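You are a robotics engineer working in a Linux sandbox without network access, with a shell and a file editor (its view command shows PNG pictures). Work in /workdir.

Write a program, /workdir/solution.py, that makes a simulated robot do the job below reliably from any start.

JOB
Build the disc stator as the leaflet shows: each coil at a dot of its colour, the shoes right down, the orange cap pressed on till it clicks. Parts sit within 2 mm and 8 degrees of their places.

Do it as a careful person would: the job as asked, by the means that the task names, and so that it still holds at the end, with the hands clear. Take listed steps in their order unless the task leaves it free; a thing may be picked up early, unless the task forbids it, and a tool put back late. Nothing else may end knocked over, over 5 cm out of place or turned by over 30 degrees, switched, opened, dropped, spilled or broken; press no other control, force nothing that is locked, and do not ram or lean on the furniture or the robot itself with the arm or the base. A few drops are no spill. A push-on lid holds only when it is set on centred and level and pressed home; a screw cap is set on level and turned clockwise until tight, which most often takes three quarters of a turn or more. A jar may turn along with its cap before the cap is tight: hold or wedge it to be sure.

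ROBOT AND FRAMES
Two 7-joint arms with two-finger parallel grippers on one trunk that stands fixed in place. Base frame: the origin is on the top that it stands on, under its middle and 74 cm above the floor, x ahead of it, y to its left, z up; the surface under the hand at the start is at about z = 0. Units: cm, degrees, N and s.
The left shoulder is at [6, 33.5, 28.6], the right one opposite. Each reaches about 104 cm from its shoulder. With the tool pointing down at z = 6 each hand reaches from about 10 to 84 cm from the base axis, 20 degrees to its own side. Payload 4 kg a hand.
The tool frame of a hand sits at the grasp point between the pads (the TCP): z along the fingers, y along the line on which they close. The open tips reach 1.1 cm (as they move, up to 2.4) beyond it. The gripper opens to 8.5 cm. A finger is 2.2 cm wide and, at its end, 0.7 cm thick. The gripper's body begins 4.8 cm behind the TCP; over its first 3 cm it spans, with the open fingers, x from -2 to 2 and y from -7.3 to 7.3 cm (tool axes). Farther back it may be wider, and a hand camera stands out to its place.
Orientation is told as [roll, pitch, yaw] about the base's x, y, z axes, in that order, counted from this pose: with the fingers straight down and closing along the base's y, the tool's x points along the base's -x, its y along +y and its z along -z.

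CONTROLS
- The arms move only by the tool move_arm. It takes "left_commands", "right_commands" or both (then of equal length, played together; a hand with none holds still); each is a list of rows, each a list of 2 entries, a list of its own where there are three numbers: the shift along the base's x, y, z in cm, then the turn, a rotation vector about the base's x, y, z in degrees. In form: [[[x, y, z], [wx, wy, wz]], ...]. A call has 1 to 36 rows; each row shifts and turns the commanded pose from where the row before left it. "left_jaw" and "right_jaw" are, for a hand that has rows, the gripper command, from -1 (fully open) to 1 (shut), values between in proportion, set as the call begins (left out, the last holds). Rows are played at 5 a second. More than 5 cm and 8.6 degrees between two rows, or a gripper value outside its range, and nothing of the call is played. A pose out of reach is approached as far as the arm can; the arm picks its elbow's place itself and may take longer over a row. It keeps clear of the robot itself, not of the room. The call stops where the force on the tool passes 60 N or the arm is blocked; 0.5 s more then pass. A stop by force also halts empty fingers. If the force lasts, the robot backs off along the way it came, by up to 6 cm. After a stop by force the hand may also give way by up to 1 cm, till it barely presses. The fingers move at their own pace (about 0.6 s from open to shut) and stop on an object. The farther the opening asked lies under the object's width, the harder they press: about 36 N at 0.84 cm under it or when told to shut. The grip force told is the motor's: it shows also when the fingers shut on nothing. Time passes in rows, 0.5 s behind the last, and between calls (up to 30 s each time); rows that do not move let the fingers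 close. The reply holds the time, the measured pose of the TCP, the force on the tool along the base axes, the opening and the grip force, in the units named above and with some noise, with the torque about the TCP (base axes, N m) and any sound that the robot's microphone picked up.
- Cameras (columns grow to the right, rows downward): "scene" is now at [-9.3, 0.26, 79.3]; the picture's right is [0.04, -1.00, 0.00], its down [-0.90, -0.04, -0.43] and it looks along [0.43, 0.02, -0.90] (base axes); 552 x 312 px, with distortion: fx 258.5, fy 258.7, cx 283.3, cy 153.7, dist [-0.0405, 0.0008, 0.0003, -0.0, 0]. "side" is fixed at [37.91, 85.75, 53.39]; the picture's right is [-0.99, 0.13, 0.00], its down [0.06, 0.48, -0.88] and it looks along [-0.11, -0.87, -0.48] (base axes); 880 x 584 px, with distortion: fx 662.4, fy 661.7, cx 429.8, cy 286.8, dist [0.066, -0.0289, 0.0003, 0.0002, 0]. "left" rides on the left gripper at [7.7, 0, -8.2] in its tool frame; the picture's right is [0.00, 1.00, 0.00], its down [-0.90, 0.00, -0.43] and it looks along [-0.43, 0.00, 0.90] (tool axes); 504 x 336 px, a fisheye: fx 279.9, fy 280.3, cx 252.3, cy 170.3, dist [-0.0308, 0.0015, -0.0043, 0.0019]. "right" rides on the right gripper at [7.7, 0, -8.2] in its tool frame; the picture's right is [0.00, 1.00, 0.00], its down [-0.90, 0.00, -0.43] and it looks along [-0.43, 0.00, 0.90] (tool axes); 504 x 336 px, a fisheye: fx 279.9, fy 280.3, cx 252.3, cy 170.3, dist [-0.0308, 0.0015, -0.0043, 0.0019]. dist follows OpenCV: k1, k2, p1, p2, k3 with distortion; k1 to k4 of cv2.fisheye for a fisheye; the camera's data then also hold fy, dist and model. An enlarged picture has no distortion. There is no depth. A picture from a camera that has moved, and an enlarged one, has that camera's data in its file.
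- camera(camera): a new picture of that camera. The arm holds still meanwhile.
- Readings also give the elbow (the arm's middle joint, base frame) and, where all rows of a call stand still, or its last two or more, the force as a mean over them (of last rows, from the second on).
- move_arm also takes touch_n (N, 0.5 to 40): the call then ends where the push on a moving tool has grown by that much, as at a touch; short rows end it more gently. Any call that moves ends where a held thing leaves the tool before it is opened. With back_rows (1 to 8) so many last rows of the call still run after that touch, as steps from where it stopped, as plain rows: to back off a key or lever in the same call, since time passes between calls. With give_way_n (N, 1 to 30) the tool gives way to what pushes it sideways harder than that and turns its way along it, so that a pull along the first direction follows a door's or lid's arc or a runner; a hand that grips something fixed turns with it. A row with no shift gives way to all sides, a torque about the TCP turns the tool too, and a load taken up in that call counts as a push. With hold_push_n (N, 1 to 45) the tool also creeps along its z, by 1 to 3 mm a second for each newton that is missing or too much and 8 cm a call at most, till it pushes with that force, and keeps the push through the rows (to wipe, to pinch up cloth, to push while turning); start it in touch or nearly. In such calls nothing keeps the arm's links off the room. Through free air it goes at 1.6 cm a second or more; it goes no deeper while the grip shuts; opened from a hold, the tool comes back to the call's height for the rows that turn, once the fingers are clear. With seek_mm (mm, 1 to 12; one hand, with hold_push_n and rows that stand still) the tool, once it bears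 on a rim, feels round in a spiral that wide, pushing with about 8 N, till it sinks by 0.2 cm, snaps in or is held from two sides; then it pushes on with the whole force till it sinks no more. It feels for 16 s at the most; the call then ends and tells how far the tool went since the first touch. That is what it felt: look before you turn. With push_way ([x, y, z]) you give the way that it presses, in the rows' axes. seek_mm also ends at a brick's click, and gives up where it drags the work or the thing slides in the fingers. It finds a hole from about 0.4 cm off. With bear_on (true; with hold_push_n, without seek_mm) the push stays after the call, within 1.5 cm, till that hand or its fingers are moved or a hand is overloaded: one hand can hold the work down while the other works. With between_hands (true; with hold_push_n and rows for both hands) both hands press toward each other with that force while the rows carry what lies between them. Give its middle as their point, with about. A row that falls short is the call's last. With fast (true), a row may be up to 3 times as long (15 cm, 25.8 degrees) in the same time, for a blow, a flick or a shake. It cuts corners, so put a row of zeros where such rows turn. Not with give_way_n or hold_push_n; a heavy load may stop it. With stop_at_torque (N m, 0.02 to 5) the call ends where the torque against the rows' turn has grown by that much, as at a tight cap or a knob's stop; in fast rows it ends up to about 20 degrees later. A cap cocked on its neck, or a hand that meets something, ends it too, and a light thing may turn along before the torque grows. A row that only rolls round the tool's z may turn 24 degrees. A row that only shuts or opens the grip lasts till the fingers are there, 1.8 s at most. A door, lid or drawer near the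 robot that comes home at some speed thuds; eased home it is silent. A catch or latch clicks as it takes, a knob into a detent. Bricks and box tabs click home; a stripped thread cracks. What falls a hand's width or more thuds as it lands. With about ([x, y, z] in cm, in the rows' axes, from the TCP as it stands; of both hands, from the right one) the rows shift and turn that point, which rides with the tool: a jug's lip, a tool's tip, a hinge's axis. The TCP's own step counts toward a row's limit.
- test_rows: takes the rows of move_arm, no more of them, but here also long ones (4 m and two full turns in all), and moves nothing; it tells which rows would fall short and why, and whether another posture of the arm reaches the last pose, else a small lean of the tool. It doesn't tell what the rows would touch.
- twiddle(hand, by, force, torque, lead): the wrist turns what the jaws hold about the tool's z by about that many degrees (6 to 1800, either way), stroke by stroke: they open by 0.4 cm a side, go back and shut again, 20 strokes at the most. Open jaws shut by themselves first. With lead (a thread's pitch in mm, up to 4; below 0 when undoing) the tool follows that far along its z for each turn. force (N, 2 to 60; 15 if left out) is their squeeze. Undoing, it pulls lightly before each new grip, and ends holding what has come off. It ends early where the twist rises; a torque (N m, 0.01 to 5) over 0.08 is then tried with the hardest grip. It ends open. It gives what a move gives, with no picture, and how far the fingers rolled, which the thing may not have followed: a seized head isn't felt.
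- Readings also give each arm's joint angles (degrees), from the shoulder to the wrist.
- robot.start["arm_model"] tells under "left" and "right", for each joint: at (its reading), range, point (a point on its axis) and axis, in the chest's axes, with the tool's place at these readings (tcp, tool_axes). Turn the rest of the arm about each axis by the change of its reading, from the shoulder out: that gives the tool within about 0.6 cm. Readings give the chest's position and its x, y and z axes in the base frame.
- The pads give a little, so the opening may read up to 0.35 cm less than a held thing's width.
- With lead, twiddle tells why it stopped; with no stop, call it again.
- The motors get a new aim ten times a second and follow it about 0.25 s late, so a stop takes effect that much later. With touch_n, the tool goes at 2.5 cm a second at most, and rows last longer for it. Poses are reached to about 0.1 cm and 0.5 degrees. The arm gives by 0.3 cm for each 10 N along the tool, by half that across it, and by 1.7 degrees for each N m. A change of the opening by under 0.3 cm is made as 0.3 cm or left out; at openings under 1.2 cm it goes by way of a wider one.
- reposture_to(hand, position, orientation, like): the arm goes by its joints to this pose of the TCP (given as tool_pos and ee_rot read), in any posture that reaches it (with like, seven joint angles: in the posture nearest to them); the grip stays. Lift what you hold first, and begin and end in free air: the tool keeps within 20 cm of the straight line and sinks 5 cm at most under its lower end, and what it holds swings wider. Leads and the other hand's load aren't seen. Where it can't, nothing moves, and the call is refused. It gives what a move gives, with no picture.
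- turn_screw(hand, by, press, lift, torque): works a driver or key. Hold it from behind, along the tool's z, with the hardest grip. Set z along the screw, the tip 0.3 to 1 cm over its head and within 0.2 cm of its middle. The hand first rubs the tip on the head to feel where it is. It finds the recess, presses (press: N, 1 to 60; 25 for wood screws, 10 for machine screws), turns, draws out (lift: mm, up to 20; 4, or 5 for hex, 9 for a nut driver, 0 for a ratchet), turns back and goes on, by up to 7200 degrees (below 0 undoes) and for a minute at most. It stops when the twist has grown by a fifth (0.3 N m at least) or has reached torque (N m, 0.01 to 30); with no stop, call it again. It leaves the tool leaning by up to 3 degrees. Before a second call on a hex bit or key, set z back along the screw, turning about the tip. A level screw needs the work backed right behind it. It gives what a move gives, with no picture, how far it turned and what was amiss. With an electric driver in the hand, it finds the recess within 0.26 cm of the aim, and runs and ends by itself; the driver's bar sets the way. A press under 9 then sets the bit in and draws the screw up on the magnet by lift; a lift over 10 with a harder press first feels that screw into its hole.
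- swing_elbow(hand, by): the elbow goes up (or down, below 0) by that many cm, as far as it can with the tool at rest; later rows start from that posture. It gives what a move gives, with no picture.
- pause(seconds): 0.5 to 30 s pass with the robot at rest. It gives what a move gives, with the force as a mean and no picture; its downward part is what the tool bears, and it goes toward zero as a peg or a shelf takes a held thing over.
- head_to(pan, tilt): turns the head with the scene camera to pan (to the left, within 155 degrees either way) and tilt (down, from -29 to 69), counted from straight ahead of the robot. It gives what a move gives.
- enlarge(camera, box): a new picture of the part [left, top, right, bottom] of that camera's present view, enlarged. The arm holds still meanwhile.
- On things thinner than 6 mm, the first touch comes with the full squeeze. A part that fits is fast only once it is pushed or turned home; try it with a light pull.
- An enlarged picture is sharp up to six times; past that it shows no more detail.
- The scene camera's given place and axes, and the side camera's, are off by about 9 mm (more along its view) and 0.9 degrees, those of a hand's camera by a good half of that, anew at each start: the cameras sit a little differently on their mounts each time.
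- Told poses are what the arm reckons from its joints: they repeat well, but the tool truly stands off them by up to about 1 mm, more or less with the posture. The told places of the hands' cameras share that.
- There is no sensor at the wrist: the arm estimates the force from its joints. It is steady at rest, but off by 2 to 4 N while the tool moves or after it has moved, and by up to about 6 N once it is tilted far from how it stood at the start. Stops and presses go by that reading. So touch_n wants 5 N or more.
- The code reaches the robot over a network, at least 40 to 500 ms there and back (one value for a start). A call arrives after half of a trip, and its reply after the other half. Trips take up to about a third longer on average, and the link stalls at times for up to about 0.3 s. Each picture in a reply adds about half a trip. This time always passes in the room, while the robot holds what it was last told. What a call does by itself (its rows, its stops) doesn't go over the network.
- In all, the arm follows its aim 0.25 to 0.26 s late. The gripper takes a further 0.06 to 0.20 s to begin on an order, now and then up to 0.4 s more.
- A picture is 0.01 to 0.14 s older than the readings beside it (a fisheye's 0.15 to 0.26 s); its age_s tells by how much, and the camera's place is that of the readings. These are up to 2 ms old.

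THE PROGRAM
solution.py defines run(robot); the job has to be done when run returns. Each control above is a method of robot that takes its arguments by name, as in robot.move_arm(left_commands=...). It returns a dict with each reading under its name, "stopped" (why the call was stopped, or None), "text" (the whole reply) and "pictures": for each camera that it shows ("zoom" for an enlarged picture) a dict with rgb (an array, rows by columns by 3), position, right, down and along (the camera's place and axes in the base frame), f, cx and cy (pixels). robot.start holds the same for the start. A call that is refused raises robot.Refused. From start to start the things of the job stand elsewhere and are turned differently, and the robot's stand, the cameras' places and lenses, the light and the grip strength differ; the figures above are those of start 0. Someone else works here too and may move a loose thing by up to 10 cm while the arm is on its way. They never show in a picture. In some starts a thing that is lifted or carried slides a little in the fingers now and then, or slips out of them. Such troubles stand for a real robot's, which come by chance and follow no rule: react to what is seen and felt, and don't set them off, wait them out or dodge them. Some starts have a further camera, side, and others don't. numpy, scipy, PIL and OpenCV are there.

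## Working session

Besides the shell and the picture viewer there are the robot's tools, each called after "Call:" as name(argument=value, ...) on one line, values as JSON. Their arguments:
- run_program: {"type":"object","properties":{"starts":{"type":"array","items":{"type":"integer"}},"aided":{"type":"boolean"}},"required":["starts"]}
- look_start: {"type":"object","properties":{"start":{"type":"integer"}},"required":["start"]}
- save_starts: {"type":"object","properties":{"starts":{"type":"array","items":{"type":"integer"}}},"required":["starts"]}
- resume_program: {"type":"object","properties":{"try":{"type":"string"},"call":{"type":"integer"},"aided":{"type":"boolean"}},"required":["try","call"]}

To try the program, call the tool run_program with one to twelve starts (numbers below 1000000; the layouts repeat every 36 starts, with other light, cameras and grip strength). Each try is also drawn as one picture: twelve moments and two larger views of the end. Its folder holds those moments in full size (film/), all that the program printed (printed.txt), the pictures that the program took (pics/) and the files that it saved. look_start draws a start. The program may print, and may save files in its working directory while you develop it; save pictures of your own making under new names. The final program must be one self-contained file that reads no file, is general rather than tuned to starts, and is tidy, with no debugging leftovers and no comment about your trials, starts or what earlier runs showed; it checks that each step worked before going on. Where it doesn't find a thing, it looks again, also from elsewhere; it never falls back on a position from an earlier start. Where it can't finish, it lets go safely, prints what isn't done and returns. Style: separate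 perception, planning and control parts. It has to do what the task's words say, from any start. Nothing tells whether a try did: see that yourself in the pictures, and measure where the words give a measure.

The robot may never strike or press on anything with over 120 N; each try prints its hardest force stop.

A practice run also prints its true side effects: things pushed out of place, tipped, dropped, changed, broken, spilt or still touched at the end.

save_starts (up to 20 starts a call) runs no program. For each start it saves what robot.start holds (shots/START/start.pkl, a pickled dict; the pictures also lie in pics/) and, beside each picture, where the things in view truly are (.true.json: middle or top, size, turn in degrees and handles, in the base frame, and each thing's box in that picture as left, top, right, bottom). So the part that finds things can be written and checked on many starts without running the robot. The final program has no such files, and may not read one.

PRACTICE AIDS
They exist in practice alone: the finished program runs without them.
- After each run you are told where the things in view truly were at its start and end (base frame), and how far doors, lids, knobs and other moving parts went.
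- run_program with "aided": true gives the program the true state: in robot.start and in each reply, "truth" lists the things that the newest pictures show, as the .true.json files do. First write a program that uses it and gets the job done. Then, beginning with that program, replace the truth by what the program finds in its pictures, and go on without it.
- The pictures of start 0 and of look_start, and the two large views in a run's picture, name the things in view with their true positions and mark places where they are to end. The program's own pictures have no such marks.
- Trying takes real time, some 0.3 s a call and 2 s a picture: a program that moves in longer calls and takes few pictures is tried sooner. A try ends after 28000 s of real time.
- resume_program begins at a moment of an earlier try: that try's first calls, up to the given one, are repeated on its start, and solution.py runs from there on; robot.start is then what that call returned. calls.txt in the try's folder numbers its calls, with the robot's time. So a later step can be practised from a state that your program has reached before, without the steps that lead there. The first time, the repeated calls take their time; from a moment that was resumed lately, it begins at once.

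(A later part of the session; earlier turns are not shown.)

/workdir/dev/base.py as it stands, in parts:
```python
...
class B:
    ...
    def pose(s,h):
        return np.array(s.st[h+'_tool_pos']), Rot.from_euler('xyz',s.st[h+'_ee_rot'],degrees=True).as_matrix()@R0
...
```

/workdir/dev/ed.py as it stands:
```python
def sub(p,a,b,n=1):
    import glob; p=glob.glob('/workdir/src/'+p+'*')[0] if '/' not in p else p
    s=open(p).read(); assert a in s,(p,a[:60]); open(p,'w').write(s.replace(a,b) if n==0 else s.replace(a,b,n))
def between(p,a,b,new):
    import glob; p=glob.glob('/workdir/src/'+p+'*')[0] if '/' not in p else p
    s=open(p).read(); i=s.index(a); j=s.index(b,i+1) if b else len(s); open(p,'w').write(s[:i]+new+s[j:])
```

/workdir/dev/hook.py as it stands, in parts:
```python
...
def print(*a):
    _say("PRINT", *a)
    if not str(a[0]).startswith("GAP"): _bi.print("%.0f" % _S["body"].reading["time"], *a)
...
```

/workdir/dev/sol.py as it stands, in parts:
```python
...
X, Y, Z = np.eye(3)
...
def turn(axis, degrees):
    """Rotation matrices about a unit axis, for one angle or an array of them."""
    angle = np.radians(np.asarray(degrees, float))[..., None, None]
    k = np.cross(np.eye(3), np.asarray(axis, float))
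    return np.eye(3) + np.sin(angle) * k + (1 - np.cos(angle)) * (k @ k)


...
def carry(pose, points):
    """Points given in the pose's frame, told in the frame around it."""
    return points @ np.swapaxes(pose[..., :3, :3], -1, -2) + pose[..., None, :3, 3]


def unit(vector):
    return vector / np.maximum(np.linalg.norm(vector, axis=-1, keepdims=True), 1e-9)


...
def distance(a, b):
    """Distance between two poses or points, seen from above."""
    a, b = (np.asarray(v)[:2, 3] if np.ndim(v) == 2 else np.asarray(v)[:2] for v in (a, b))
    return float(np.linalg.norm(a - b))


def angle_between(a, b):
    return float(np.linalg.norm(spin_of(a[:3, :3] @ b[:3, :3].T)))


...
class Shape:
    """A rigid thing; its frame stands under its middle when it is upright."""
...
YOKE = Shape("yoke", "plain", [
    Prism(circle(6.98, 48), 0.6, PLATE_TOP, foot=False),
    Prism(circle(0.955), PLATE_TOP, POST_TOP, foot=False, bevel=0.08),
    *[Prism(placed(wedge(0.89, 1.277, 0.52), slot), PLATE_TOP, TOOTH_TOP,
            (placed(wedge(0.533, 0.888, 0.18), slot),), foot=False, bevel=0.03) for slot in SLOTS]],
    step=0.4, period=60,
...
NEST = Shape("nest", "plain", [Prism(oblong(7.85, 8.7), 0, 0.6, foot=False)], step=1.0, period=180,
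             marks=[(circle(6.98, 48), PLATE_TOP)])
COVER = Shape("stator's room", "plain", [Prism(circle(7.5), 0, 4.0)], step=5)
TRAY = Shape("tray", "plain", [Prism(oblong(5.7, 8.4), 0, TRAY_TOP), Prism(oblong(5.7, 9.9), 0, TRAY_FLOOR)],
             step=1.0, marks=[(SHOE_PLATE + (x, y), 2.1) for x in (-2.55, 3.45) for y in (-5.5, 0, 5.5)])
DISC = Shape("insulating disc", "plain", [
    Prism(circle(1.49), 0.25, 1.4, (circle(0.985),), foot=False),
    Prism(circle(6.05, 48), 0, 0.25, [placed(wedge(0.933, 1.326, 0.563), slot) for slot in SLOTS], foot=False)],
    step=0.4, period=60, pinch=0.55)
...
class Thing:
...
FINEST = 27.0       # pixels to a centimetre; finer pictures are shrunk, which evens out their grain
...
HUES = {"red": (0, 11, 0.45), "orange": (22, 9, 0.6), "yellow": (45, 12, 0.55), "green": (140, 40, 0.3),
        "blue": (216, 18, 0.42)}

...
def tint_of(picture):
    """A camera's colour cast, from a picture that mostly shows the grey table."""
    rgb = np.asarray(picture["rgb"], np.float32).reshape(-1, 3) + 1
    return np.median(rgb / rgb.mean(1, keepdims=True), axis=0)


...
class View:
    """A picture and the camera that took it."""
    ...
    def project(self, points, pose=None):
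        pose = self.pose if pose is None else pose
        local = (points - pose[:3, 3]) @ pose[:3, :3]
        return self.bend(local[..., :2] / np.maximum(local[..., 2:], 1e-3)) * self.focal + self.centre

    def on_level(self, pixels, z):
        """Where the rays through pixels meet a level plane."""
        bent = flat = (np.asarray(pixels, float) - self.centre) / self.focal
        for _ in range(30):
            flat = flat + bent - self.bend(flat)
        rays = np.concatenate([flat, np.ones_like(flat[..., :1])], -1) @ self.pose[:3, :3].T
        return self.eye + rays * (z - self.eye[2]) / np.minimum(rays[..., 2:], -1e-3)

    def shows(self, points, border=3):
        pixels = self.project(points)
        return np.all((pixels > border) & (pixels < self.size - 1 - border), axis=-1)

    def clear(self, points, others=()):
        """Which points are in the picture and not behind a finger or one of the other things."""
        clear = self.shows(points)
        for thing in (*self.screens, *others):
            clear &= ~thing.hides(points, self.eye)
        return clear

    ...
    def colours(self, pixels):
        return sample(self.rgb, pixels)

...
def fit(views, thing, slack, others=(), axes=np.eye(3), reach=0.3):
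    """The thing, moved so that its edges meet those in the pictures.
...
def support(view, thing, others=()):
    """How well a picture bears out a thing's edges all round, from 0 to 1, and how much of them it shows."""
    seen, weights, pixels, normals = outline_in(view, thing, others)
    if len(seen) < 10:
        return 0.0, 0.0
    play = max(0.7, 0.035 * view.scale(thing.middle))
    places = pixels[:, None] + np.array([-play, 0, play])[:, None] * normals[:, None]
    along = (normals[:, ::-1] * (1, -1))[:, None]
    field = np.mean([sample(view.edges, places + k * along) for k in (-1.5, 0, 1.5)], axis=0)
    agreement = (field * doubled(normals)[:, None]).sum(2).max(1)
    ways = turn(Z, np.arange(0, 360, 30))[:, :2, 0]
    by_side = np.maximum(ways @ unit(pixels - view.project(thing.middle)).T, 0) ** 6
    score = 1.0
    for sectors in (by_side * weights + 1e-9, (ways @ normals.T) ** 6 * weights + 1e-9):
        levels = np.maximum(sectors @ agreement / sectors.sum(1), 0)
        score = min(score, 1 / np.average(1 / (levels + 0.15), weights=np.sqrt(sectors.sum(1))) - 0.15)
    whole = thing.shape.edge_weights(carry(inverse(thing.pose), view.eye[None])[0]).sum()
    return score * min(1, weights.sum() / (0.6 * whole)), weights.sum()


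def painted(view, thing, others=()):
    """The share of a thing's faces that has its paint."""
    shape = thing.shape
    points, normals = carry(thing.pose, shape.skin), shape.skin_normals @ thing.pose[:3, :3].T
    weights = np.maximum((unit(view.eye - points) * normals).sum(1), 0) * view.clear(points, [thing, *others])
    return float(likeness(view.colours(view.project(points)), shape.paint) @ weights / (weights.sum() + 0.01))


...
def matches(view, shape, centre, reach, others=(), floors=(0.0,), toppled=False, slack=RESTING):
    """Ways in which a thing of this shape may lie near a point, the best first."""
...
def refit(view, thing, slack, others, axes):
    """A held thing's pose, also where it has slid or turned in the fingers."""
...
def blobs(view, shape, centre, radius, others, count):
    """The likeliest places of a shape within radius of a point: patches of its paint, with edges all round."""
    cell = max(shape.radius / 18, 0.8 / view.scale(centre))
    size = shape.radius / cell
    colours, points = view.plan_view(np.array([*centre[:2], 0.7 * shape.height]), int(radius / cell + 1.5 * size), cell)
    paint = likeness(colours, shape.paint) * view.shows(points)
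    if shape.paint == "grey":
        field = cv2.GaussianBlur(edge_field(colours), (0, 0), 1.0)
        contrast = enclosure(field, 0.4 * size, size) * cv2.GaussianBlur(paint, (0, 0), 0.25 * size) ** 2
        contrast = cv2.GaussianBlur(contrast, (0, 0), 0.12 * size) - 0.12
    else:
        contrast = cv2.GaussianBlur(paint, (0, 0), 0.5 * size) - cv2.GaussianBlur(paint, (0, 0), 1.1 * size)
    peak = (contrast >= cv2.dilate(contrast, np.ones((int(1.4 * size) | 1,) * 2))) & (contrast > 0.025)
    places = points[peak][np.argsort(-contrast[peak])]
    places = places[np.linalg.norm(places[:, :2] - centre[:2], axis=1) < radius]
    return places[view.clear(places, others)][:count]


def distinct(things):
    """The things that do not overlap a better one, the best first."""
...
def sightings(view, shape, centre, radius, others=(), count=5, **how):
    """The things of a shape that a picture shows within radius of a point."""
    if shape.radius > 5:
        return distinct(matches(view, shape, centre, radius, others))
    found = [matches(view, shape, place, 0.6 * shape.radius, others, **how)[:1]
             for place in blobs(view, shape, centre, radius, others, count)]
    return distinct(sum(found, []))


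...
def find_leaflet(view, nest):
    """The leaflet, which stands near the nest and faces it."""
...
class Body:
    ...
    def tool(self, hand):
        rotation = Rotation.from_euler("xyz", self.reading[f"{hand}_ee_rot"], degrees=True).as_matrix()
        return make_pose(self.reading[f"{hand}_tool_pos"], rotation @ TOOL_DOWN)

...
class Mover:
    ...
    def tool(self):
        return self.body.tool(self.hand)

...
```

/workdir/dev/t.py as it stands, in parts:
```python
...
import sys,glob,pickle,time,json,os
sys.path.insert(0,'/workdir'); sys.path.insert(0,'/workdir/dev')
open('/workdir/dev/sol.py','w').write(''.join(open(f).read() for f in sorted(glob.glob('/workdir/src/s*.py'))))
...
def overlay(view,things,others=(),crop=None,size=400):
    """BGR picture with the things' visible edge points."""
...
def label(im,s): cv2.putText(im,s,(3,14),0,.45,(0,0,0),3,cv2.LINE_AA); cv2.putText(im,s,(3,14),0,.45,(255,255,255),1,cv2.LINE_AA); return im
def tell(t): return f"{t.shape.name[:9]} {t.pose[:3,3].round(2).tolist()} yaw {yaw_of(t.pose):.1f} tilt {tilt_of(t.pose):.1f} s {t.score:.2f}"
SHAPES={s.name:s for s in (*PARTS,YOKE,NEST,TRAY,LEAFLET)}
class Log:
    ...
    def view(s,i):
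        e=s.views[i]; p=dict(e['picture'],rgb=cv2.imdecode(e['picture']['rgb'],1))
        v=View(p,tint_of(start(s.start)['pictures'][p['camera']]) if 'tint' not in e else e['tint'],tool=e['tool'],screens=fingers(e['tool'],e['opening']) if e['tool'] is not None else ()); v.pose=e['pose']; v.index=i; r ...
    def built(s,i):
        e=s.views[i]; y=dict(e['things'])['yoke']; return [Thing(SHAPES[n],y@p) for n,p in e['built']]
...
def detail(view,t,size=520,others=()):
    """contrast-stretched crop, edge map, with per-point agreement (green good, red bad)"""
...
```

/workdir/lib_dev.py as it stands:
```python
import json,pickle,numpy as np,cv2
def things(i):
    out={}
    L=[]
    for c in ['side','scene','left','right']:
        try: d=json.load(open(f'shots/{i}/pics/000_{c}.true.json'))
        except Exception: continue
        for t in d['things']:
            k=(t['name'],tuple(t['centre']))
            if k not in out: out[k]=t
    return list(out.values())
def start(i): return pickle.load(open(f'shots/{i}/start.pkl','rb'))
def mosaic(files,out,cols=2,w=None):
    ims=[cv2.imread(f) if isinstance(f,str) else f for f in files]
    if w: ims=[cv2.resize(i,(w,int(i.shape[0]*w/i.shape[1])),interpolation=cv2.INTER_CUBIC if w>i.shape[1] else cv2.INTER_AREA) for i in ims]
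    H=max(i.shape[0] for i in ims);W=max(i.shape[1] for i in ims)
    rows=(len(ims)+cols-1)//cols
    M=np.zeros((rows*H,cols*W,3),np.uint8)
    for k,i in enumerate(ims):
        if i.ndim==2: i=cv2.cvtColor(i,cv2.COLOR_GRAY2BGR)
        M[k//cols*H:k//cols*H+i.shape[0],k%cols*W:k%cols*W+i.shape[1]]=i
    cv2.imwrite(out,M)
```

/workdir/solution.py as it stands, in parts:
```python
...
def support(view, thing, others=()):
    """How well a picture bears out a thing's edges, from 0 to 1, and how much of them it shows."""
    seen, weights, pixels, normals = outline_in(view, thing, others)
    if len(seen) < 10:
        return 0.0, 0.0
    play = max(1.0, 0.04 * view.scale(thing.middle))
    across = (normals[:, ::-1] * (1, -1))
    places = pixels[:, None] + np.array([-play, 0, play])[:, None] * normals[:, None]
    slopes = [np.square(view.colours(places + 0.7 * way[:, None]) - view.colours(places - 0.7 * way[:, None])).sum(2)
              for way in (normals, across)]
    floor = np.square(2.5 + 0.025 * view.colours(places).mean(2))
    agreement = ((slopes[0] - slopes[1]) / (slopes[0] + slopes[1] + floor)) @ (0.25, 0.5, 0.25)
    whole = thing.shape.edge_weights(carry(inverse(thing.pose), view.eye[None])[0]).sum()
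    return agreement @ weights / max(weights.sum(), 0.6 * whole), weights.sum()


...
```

View /tmp/m.png

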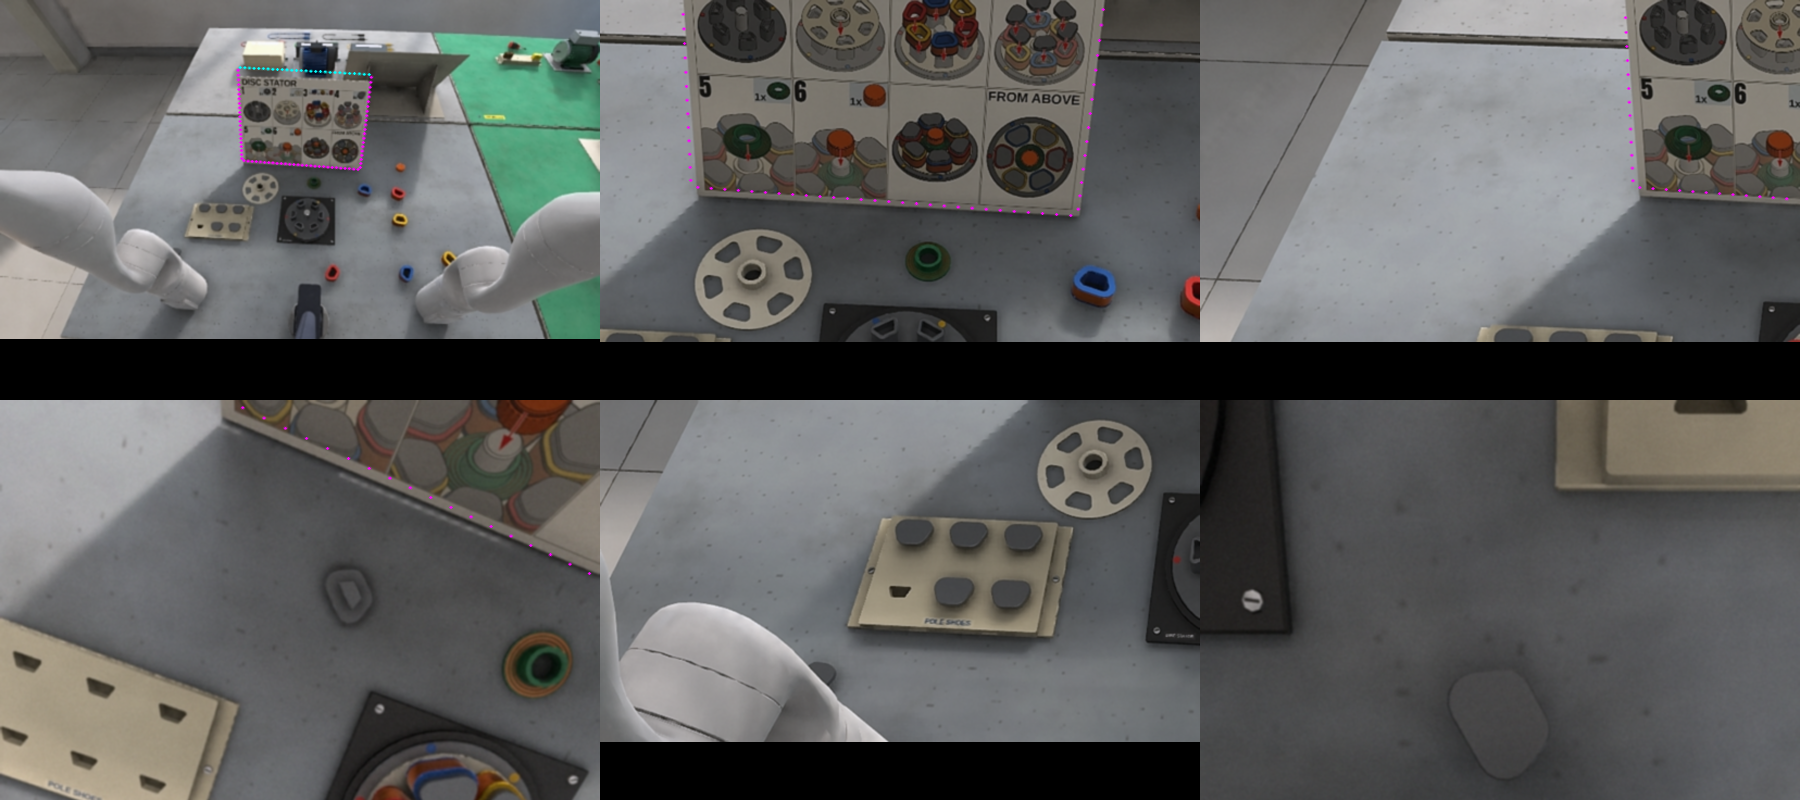

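```bash
cd /workdir && for r in 009 010 011 012; do echo == $r; grep -B2 -h "left the tool" runs/${r}_start0/log.txt | grep "#" | cut -c1-150; done; grep -h "GAP" runs/012_start0/log.txt | head -40 | cut -c1-110 | tail -22
```

```text
== 009
== 010
== 011
 239.1  293   #101 move_arm l 1 {'left_jaw': 0.6} [12.64, -5.99, 3.03] F [-2.0, -0.0, 0.0] o 3.25 q3 -3 q7 -33 
 240.4  294   #102 move_arm l 2  [12.61, -5.98, 5.52] F [-2.0, 0.0, -2.0] o 3.25 q3 -3 q7 -34 
 242.4  296   #103 move_arm l 9  [26.72, -12.81, 5.56] F [-1.0, -0.0, 0.0] o 1.68 q3 -6 q7 -3  || stopped in row 6 (left hand): the held thing left th
 264.2  315   #110 move_arm l 1 {'left_jaw': 0.38} [13.74, -26.41, 2.88] F [-2.0, 1.0, 0.0] o 4.17 q3 3 q7 -89 
 265.6  316   #111 move_arm l 2  [13.74, -26.42, 5.39] F [-2.0, 0.0, -1.0] o 4.17 q3 5 q7 -92 
 269.4  321   #112 move_arm l 32  [22.45, -19.14, 5.44] F [-1.0, 1.0, 1.0] o 2.69 q3 -5 q7 -20  || stopped in row 15 (left hand): the held thing left 
== 012
 438.0  166   #190 move_arm l 1 {'left_jaw': 0.59} [36.11, -15.99, 3.56] F [-1.0, -0.0, 0.0] o 3.29 q3 5 q7 54 
 439.5  168   #191 move_arm l 2  [36.16, -15.98, 6.07] F [-1.0, -0.0, 0.0] o 3.29 q3 5 q7 54 
 441.2  170   #192 move_arm l 26  [35.65, -14.93, 13.03] F [-0.0, 0.0, 1.0] o 1.78 q3 9 q7 46  || stopped in row 4 (left hand): the held thing left th
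 464.8  192   #203 move_arm l 1 {'left_jaw': 0.35} [39.05, -17.19, 3.26] F [-0.0, 1.0, 1.0] o 4.09 q3 17 q7 -49 
 466.2  194   #204 move_arm l 2  [39.04, -17.17, 5.82] F [-1.0, -0.0, -1.0] o 4.09 q3 17 q7 -51 
 472.3  201   #205 move_arm l 18  [38.53, -16.07, 4.57] F [-1.0, 1.0, 1.0] o 2.73 q3 30 q7 -137  || stopped in row 18 (left hand): the held thing left
 727.9  743   #302 move_arm r 1 {'right_jaw': 0.72} [30.57, 35.08, 4.22] F [1.0, -1.0, 1.0] o 2.69 q3 -10 q7 18 
 729.3  745   #303 move_arm r 2  [30.56, 35.1, 6.76] F [-2.0, -1.0, -1.0] o 2.69 q3 -10 q7 18 
 731.1  746   #304 move_arm r 7  [38.35, 21.83, 6.51] F [-0.0, -2.0, 0.0] o 1.19 q3 -8 q7 13  || stopped in row 5 (right hand): the held thing left th
 902.3  914   #359 move_arm r 1 {'right_jaw': 0.72} [39.92, 17.97, 3.69] F [-1.0, -1.0, -1.0] o 2.69 q3 14 q7 -18 
 903.7  915   #360 move_arm r 2  [39.92, 17.94, 6.14] F [-1.0, -0.0, -1.0] o 2.69 q3 14 q7 -19 
 905.3  916   #361 move_arm r 16  [39.04, 16.9, 13.02] F [-1.0, -1.0, 1.0] o 1.15 q3 15 q7 -24  || stopped in row 3 (right hand): the held thing left 
 368.9   86 PRINT GAP blue coil True 0.05 entry 2.22
 372.4  102 PRINT GAP seated (array([0.02, 0.  , 0.11]), array([ 0.8, -0.1, -0.4]))
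 505.2  253 PRINT GAP yellow coil True 0.03 entry 2.22
 508.6  270 PRINT GAP seated (array([0.01, 0.01, 0.08]), array([ 0.7, -0. , -0. ]))
 553.4  322 PRINT GAP pole shoe True 1.13 entry 1.2
 571.4  412 PRINT GAP after seek 0.18
 573.4  423 PRINT GAP after push 12 0.18
 575.4  433 PRINT GAP after push 25 -0.07
 579.4  442 PRINT GAP seated (array([-0.02,  0.08,  0.31]), array([-0. , -0.1,  0.9]))
 609.4  476 PRINT GAP pole shoe True 1.12 entry 1.2
 627.5  562 PRINT GAP after seek 0.2
 629.5  572 PRINT GAP after push 12 0.2
 631.4  582 PRINT GAP after push 25 -0.03
 635.0  592 PRINT GAP seated (array([0.  , 0.08, 0.31]), array([0.2, 0.2, 0.4]))
 662.9  628 PRINT GAP pole shoe True 0.22 entry 1.2
 664.9  637 PRINT GAP after push 12 0.2
 666.9  647 PRINT GAP after push 25 0.12
 670.6  657 PRINT GAP seated (array([-0.  ,  0.06,  0.31]), array([ 0.3,  0.5, -0.1]))
 701.8  695 PRINT GAP pole shoe True 0.2 entry 1.2
 703.7  705 PRINT GAP after push 12 0.19
 705.6  715 PRINT GAP after push 25 0.12
 709.6  725 PRINT GAP seated (array([-0.03,  0.06,  0.31]), array([0.1, 0.3, 0.3]))
```

```bash
cd /workdir && ls -la src && grep -n "def smoothness\|def enclosure\|FINEST =\|def tint_of" src/*
cp /tmp/a.py dev/shoes.py
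```

```text
total 112
drwxr-xr-x 2 agent agent  4096 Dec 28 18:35 .
drwxr-xr-x 9 agent agent  4096 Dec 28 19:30 ..
-rw-r--r-- 1 agent agent  3168 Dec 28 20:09 s0_geometry.py
-rw-r--r-- 1 agent agent 13308 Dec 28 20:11 s1_shapes.py
-rw-r--r-- 1 agent agent 14094 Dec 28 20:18 s2_vision.py
-rw-r--r-- 1 agent agent  7704 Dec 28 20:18 s3_finding.py
-rw-r--r-- 1 agent agent 16631 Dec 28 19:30 s4_planning.py
-rw-r--r-- 1 agent agent 11047 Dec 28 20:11 s5_control.py
-rw-r--r-- 1 agent agent  3685 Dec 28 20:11 s6_bench.py
-rw-r--r-- 1 agent agent 12271 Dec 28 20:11 s7_scout.py
-rw-r--r-- 1 agent agent  8492 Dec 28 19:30 s8_job.py
src/s2_vision.py:5:FINEST = 27.0       # pixels to a centimetre; finer pictures are shrunk, which evens out their grain
src/s2_vision.py:25:def tint_of(picture):
src/s2_vision.py:239:def smoothness(view, thing):
src/s3_finding.py:44:def enclosure(field, near, far):
```

```bash
cd /workdir && cat > /tmp/e.py <<'E'
import sys; sys.path.insert(0,'/workdir/dev')
from ed import *
sub('s3','''    found = [matches(view, shape, place, 0.6 * shape.radius, others, **how)[:1]
             for place in blobs(view, shape, centre, radius, others, count)]
    return distinct(sum(found, []))
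''','''    found = [matches(view, shape, place, 0.6 * shape.radius, others, **how)[:1]
             for place in blobs(view, shape, centre, radius, others, count)]
    return distinct(sum(found, []))
''')
sub('s3','''    return places[view.clear(places, others)][:count]''','''    return places[view.clear(places, others) & view.clear(view.on_level(view.project(places), 0), others)][:count]''')
E
python /tmp/e.py; cat /tmp/v4.py | head -40; cat > dev/regress.py <<'E'
import sys; sys.path.insert(0,'/workdir/dev')
from t import *
import collections
R=collections.defaultdict(list)
for run in sys.argv[1:]:
    L=Log(run)
    for f in L.fits:
        e=L.views[f['views'][-1]]; S=SHAPES[f['name']]
        if e['tool'] is None or f['score']<.3 or 'scan' in e['by']: continue
        V=[L.view(i) for i in f['views']]; B=L.built(f['views'][-1]); T=Thing(S,f['start'])
        if f['by']=='refit': r=refit(V[0],T,(0.3,0.05,0.15,0.7,3,1.5),(),V[0].tool[:3,:3])
        elif f['by']=='measure_yoke': r=fit(V,T,(0.2,0.2,0.1,0.15,0.15,1.5),B+([Thing(SHAPES[e['load'][0]],e['tool']@e['load'][1])] if e['load'] else []))
        elif f['by']=='matches': r=matches(V[0],S,T.middle,1,B,(0.4 if T.pose[2,3]>.25 and T.upright else 0,),not T.upright)[0]
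        elif f['by']=='measure_seated': r=fit(V,T,(0.3,0.3,0.5,2,2,3),B+[Thing(YOKE,dict(e['things'])['yoke'])])
        else: continue
        R[f['name'].split()[-1],f['by']].append((f['score'],r.score,*np.abs(r.middle-Thing(S,f['pose']).middle),angle_between(r.pose,f['pose'])))
for k,v in sorted(R.items()):
    v=np.array(v); print(k,len(v),'old',np.percentile(v[:,0],[0,50]),'new',np.percentile(v[:,1],[0,20,50]),'d med',np.median(v[:,2:],0),'max',v[:,2:].max(0))
E
python dev/regress.py 011 012
```

```text
import sys; sys.path.insert(0,'/workdir/dev')
from t import *
KIND={s.name:s for s in PARTS}
for i in range(36):
    st=start(i); v=View(st['pictures']['scene']); t0=time.time()
    n=sightings(v,NEST,np.array([40,0.]),45)[0]; lf=find_leaflet(v,n)
    Tr=sightings(v,TRAY,n.middle,45,[lf]); D=sightings(v,DISC,n.middle,45,[lf])
    d=[t for t in things(i) if 'disc' in t['name']][0]
    P=np.array([t['centre'] for t in things(i) if t['centre'][2]==1.3 and 'shoe' in t['name']])
    print(i,'nest',n.middle[:2].round(0),'%.2f leaf %.2f'%(n.score,lf.score),'tray',[round(t.score,2) for t in Tr],'%.1f'%distance(Tr[0].middle,(P.min(0)+P.max(0))/2),'disc',[round(t.score,2) for t in D],'%.1f'%distance(D[0].middle,d['centre']),'t%.1f'%(time.time()-t0))
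    pickle.dump((n.pose,lf.pose,Tr[0].pose),open(f'/tmp/fix{i}.pkl','wb'))Traceback (most recent call last):
  File "/workdir/dev/regress.py", line 13, in <module>
    elif f['by']=='matches': r=matches(V[0],S,T.middle,1,B,(0.4 if T.pose[2,3]>.25 and T.upright else 0,),not T.upright)[0]
                               ~~~~~~~~~~~~~~~~~~~~~~~~~~~~~~~~~~~~~~~~~~~~~~~~~~~~~~~~~~~~~~~~~~~~~~~~~~~~~~~~~~~~~~~~~^^^
IndexError: list index out of range
```

```bash
cd /workdir && sed -i "s|not T.upright)\[0\]|not T.upright); r=r[0] if r else Thing(S,T.pose,0)|" dev/regress.py && (python dev/regress.py 011 012 > /tmp/r1.txt 2>&1 &) ; cat > dev/fixtures.py <<'E'
import sys; sys.path.insert(0,'/workdir/dev')
from t import *
for i in range(36):
    st=start(i); p=st['pictures']['scene']; v=View(p,tint_of(p)); t0=time.time()
    N=sightings(v,NEST,np.array([40,0.]),45); n=N[0]; lf=find_leaflet(v,n)
    Tr=sightings(v,TRAY,n.middle,45,[lf]); D=sightings(v,DISC,n.middle,45,[lf])
    d=[t for t in things(i) if 'disc' in t['name']][0]; l=[t for t in things(i) if 'leaflet' in t['name']][0]
    P=np.array([t['centre'] for t in things(i) if t['centre'][2]==1.3 and 'shoe' in t['name']])
    R=lambda X:[round(float(t.score),2) for t in X[:2]]
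    print(i,'nest',R(N),'leaf %.2f %.1f'%(lf.score,distance(lf.middle,l['centre'])),'tray',R(Tr),'%.1f'%distance(Tr[0].middle,(P.min(0)+P.max(0))/2),'disc',R(D),'%.1f'%distance(D[0].middle,d['centre']))
    pickle.dump((n.pose,lf.pose,Tr[0].pose),open(f'/tmp/fix{i}.pkl','wb'))
E
sleep 2; python dev/fixtures.py; cat /tmp/r1.txt
```

```text
0 nest [0.94, 0.46] leaf 0.48 1.3 tray [0.74] 1.6 disc [0.78, 0.6] 1.4
1 nest [0.95, 0.6] leaf 0.80 2.4 tray [0.31, 0.0] 0.6 disc [0.77, 0.55] 0.7Traceback (most recent call last):
  File "/workdir/dev/fixtures.py", line 7, in <module>
    d=[t for t in things(i) if 'disc' in t['name']][0]; l=[t for t in things(i) if 'leaflet' in t['name']][0]
                                                          ~~~~~~~~~~~~~~~~~~~~~~~~~~~~~~~~~~~~~~~~~~~~~~~~^^^
IndexError: list index out of range
```

```bash
cd /workdir && sed -i "s|l=\[t for t in things(i) if 'leaflet' in t\['name'\]\]\[0\]|l=([t for t in things(i) if 'leaflet' in t['name']]+[{'centre':(99,99)}])[0]|" dev/fixtures.py && python dev/fixtures.py; cat /tmp/r1.txt
```

```text
0 nest [0.94, 0.46] leaf 0.48 1.3 tray [0.74] 1.6 disc [0.78, 0.6] 1.4
1 nest [0.95, 0.6] leaf 0.80 2.4 tray [0.31, 0.0] 0.6 disc [0.77, 0.55] 0.7
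2 nest [0.93, 0.56] leaf 0.51 88.9 tray [0.3, 0.24] 3.9 disc [0.79, 0.51] 1.7
3 nest [0.91, 0.33] leaf 0.55 5.0 tray [0.71, 0.36] 2.3 disc [0.81, 0.41] 2.0
4 nest [0.9, 0.39] leaf 0.47 1.7 tray [0.74, 0.35] 0.2 disc [0.81, 0.4] 0.8
5 nest [0.9, 0.55] leaf 0.72 75.3 tray [0.45, 0.26] 1.9 disc [0.72, 0.41] 2.7
6 nest [0.91, 0.58] leaf 0.55 1.8 tray [0.73] 0.8 disc [0.76, 0.53] 0.8
7 nest [0.94, 0.43] leaf 0.65 84.5 tray [0.64, 0.13] 1.9 disc [0.76, 0.53] 1.8
8 nest [0.91, 0.38] leaf 0.63 1.0 tray [0.56] 2.7 disc [0.77, 0.47] 0.6
9 nest [0.94, 0.45] leaf 0.70 2.2 tray [0.66, 0.17] 2.1 disc [0.79, 0.52] 1.9
10 nest [0.93, 0.6] leaf 0.59 94.2 tray [0.75] 2.2 disc [0.74, 0.51] 2.1
11 nest [0.91, 0.53] leaf 0.57 91.8 tray [0.68, 0.0] 2.1 disc [0.69, 0.47] 3.0
12 nest [0.93, 0.55] leaf 0.65 86.2 tray [0.66, 0.0] 1.2 disc [0.72, 0.5] 2.0
13 nest [0.92, 0.58] leaf 0.41 81.6 tray [0.54, 0.2] 1.4 disc [0.75, 0.5] 0.7
14 nest [0.93, 0.47] leaf 0.41 81.2 tray [0.35, 0.18] 1.8 disc [0.74, 0.53] 1.9
15 nest [0.91, 0.33] leaf 0.41 86.0 tray [0.72, 0.35] 3.6 disc [0.81, 0.41] 0.7
16 nest [0.94, 0.53] leaf 0.49 94.2 tray [0.67] 2.9 disc [0.75, 0.46] 2.6
17 nest [0.86, 0.36] leaf 0.48 2.5 tray [0.65] 0.6 disc [0.66, 0.41] 0.6
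18 nest [0.91, 0.48] leaf 0.62 2.8 tray [0.65, 0.0] 0.7 disc [0.73, 0.51] 0.9
19 nest [0.9, 0.54] leaf 0.46 89.4 tray [0.66, 0.05] 2.0 disc [0.74, 0.49] 2.1
20 nest [0.94, 0.5] leaf 0.67 2.4 tray [0.26, 0.22] 1.5 disc [0.78, 0.54] 0.9
21 nest [0.88, 0.57] leaf 0.57 2.1 tray [0.57, 0.0] 4.5 disc [0.71, 0.44] 2.1
22 nest [0.88, 0.5] leaf 0.58 1.4 tray [0.68] 3.4 disc [0.72, 0.42] 3.6
23 nest [0.89, 0.44] leaf 0.44 3.5 tray [0.76, 0.35] 1.3 disc [0.75, 0.41] 0.8
24 nest [0.91, 0.48] leaf 0.58 92.2 tray [0.65] 1.6 disc [0.73, 0.42] 2.6
25 nest [0.94, 0.58] leaf 0.73 92.2 tray [0.73] 3.1 disc [0.74, 0.53] 2.6
26 nest [0.91, 0.42] leaf 0.48 10.2 tray [0.71, 0.36] 1.3 disc [0.78, 0.43] 1.6
27 nest [0.92, 0.58] leaf 0.52 1.6 tray [0.67, 0.1] 3.4 disc [0.79, 0.51] 1.0
28 nest [0.92, 0.59] leaf 0.66 5.3 tray [0.57] 3.1 disc [0.76, 0.5] 3.0
29 nest [0.92, 0.52] leaf 0.58 89.9 tray [0.67] 3.1 disc [0.75, 0.46] 1.9
30 nest [0.92, 0.49] leaf 0.52 85.7 tray [0.55] 0.6 disc [0.74, 0.53] 0.7
31 nest [0.89, 0.54] leaf 0.74 2.8 tray [0.37, 0.33] 29.4 disc [0.71, 0.48] 2.2
32 nest [0.95, 0.55] leaf 0.78 95.6 tray [0.68] 1.7 disc [0.77, 0.55] 1.5
33 nest [0.92, 0.39] leaf 0.38 2.0 tray [0.78, 0.37] 1.1 disc [0.83, 0.47] 1.2
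34 nest [0.91, 0.51] leaf 0.71 89.6 tray [0.65, 0.26] 3.6 disc [0.75, 0.43] 0.8
35 nest [0.93, 0.56] leaf 0.76 1.3 tray [0.28, 0.28] 32.3 disc [0.76, 0.51] 0.9
('coil', 'matches') 29 old [0.46 0.8 ] new [0.14 0.32 0.85] d med [0.02 0.03 0.01 2.13] max [  0.3    0.7    0.3  179.94]
('coil', 'measure_seated') 6 old [0.88 0.89] new [0.9  0.92 0.93] d med [0.03 0.   0.08 0.27] max [0.06 0.04 0.12 1.41]
('coil', 'refit') 14 old [0.56 0.75] new [0.79 0.82 0.85] d med [0.01 0.01 0.02 0.32] max [0.05 0.1  0.11 1.3 ]
('disc', 'matches') 1 old [0.97 0.97] new [0.97 0.97 0.97] d med [0.   0.   0.   0.01] max [0.   0.   0.   0.01]
('disc', 'measure_seated') 1 old [0.82 0.82] new [0.71 0.71 0.71] d med [0.   0.   0.   0.15] max [0.   0.   0.   0.15]
('disc', 'refit') 2 old [0.86 0.86] new [0.93 0.93 0.93] d med [0.   0.   0.   0.01] max [0.   0.   0.   0.01]
('shoe', 'matches') 38 old [0.34 0.55] new [0.   0.12 0.69] d med [0.01 0.01 0.01 0.36] max [  0.29   0.2    0.08 174.9 ]
('shoe', 'measure_seated') 4 old [0.72 0.77] new [0.72 0.73 0.75] d med [0.02 0.01 0.05 0.52] max [0.05 0.03 0.08 0.86]
('shoe', 'refit') 9 old [0.43 0.58] new [0.5  0.66 0.7 ] d med [0.07 0.03 0.15 1.09] max [0.5  0.28 0.54 5.51]
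('yoke', 'matches') 8 old [0.76 0.82] new [0.83 0.86 0.88] d med [0.   0.   0.01 0.07] max [0.01 0.01 0.04 0.16]
('yoke', 'measure_yoke') 33 old [0.44 0.83] new [0.45 0.78 0.85] d med [0.   0.   0.01 0.04] max [0.01 0.   0.02 0.12]
```

```bash
cd /workdir && cat > /tmp/e.py <<'E'
import sys; sys.path.insert(0,'/workdir/dev')
from ed import *
between('s2','    ways = turn(Z, np.arange(0, 360, 30))[:, :2, 0]\n    by_side','    whole = thing','''    score = agreement @ weights / weights.sum()
    if thing.shape.radius < 5:
        ways = turn(Z, np.arange(0, 360, 30))[:, :2, 0]
        for sectors in (np.maximum(ways @ unit(pixels - view.project(thing.middle)).T, 0), ways @ normals.T):
            sectors = sectors ** 6 * weights + 1e-9
            levels = np.maximum(sectors @ agreement / sectors.sum(1), 0)
            score = min(score, 1 / np.average(1 / (levels + 0.15), weights=np.sqrt(sectors.sum(1))) - 0.15)
''')
sub('s2','''    """How well a picture bears out a thing's edges all round, from 0 to 1, and how much of them it shows."""''','''    """How well a picture bears out a thing's edges, from 0 to 1, and how much of them it shows.

    A small thing has to be borne out on all sides and in all directions.
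    """''')
sub('s2','"blue": (216, 18, 0.42)}','"blue": (216, 18, 0.42), "beige": (48, 30, 0.13)}')
sub('s1','TRAY = Shape("tray", "plain"','TRAY = Shape("tray", "beige"')
sub('/workdir/dev/regress.py',"        R[f['name']","        if f['score']>.45 and r.score<.55 or (f['by']=='refit' and np.abs(r.middle-Thing(S,f['pose']).middle).max()>.1): ims.append(label(overlay(V[0],[r],B,crop=True,size=260),'%s %d %.2f>%.2f'%(e['by'][-2],f['views'][0],f['score'],r.score)))\n        R[f['name']")
sub('/workdir/dev/regress.py',"R=collections","ims=[]\nR=collections")
open('/workdir/dev/regress.py','a').write("if ims: mosaic(ims[:24],'/tmp/m.png',6)\n")
E
python /tmp/e.py; (python dev/regress.py 011 012 > /tmp/r1.txt 2>&1 &) ; sleep 2; python dev/fixtures.py | awk '{s=$0; sub(/.*tray/,"",s); sub(/disc.*/,"",s); printf "%s:%s; ", $1, s}'
```

```text
0: [0.56] 1.6 ; 1: [0.05] 0.6 ; 2: [0.07] 3.9 ; 3: [0.41] 2.3 ; 4: [0.72] 0.2 ; 5: [0.07] 2.9 ; 6: [0.59] 0.8 ; 7: [0.27, 0.11] 1.9 ; 8: [0.28] 2.7 ; 9: [0.44] 2.1 ; 10: [0.39] 2.2 ; 11: [0.19] 2.1 ; 12: [0.32] 2.3 ; 13: [0.11] 1.4 ; 14: [0.05] 1.8 ; 15: [0.73] 3.6 ; 16: [0.24] 2.9 ; 17: [0.31] 0.6 ; 18: [0.27] 0.7 ; 19: [0.13] 2.0 ; 20: [0.21] 1.5 ; 21: [0.11] 4.5 ; 22: [0.7] 3.4 ; 23: [0.44] 1.3 ; 24: [0.1] 1.6 ; 25: [0.32] 3.1 ; 26: [0.29] 1.3 ; 27: [0.62] 3.4 ; 28: [0.24] 3.1 ; 29: [0.54] 3.1 ; 30: [0.2] 0.6 ; Traceback (most recent call last):
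  File "/workdir/dev/fixtures.py", line 10, in <module>
    print(i,'nest',R(N),'leaf %.2f %.1f'%(lf.score,distance(lf.middle,l['centre'])),'tray',R(Tr),'%.1f'%distance(Tr[0].middle,(P.min(0)+P.max(0))/2),'disc',R(D),'%.1f'%distance(D[0].middle,d['centre']))
                                                                                                                 ~~^^^
IndexError: list index out of range
```

View /tmp/m.png

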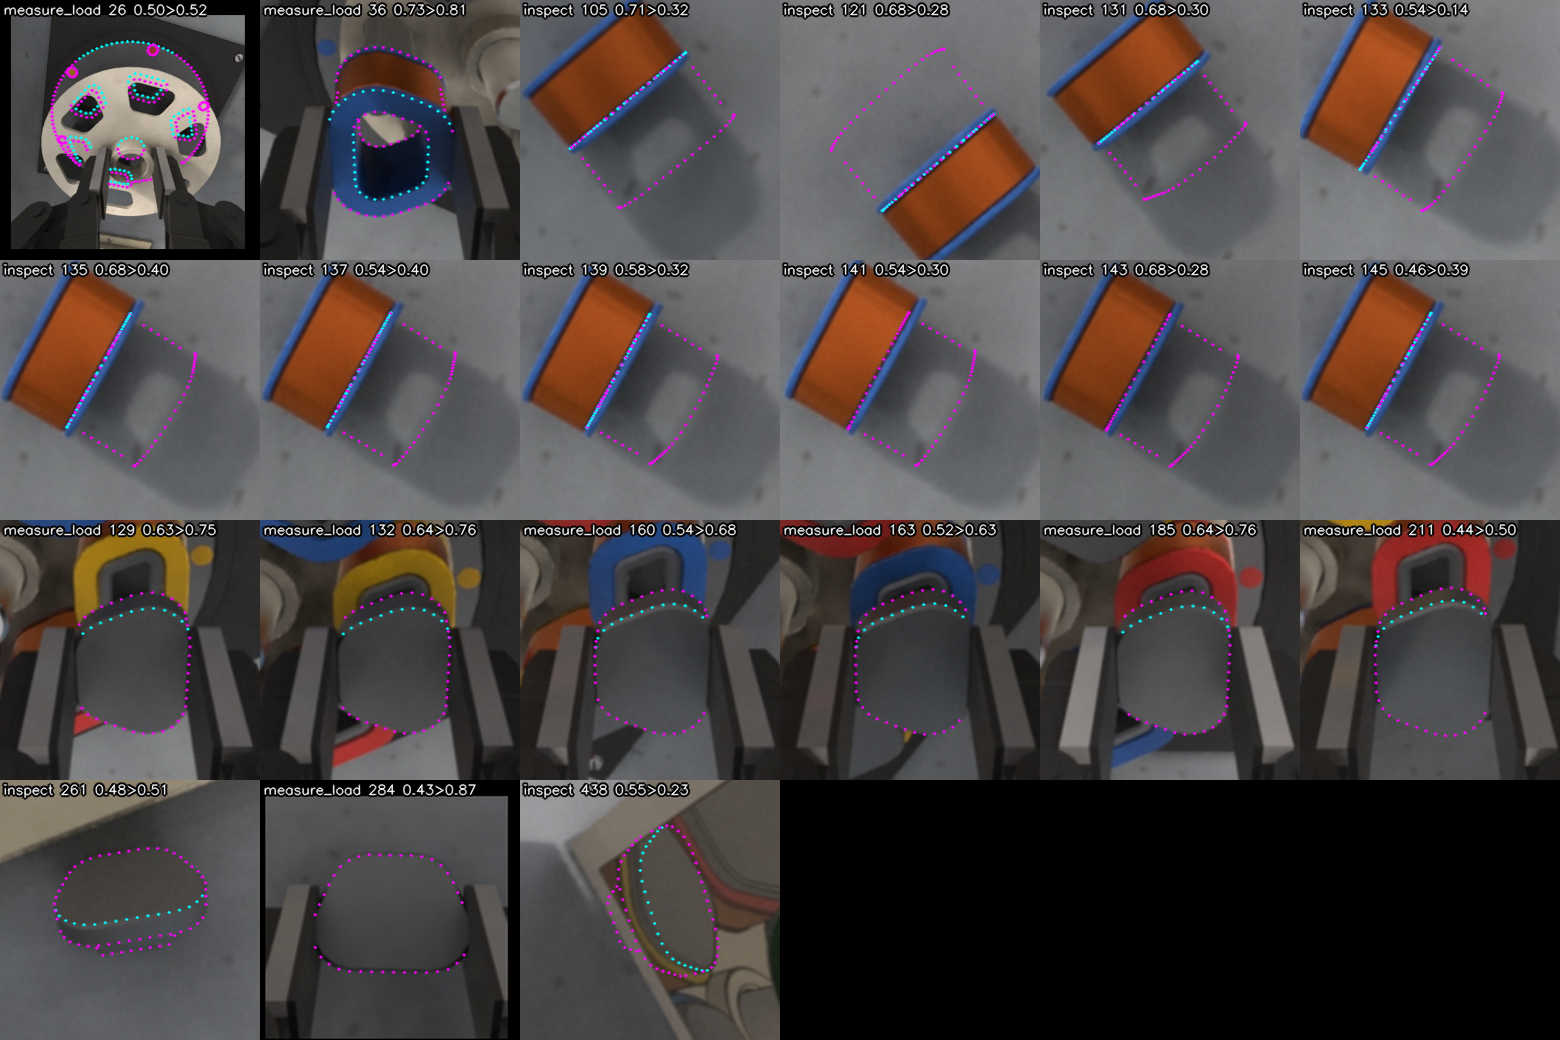

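```bash
cd /workdir && cat > /tmp/c.py <<'E'
import sys; sys.path.insert(0,'/workdir/dev')
from t import *
out=[]
for i in range(0,30):
    p=start(i)['pictures']['scene']; v=View(p,tint_of(p)); tr=pickle.load(open(f'/tmp/fix{i}.pkl','rb'))[2]
    pts=carry(tr,np.array([(x,y,1.6) for x in (-4.8,.4) for y in (-7.6,-2.7,2.7,7.6)]))
    h=cv2.cvtColor(v.colours(v.project(pts))[:,None],cv2.COLOR_RGB2HSV)[:,0]; out.append(np.median(h,0))
print(np.percentile(out,[0,10,50,90,100],axis=0))
L=Log('011'); v=L.view(105); 
for px in ((250,250),(240,240),(230,260)): print(cv2.cvtColor(v.colours(np.array([px],float))[:,None],cv2.COLOR_RGB2HSV))
ims=[]
for run,i in (('012',408),('011',5),('011',8)):
    L=Log(run); v=L.view(i)
    for t in L.views[i]['truth']:
        if t['name'] in ('connection ring','lock cap') and v.shows(np.array(t['centre'])):
            S=SHAPES[t['name']]; f=matches(v,S,np.array(t['centre']),2.5); print(i,t['name'],[tell(x) for x in f[:1]],painted(v,f[0])); ims.append(overlay(v,f[:1],crop=True,size=300))
mosaic(ims,'/tmp/m.png',5)
E
python /tmp/c.py
```

```text
[[ 40.51   0.03 121.9 ]
 [ 41.55   0.1  128.25]
 [ 43.33   0.17 159.43]
 [ 65.66   0.19 187.93]
 [219.45   0.21 234.41]]
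[[[ 20.96   0.83 131.2 ]]]
[[[ 21.05   0.83 129.58]]]
[[[ 20.98   0.84 121.05]]]
408 connection ring ['connectio [42.87, 0.55, -0.02] yaw 0.0 tilt 0.7 s 0.43'] 0.35616637338719614
5 connection ring ['connectio [41.75, -0.01, -0.02] yaw 0.0 tilt 0.6 s 0.86'] 0.4935848087593137
8 lock cap ['lock cap [48.69, -29.9, -0.01] yaw 0.0 tilt 0.5 s 0.91'] 0.6533446159352814
```

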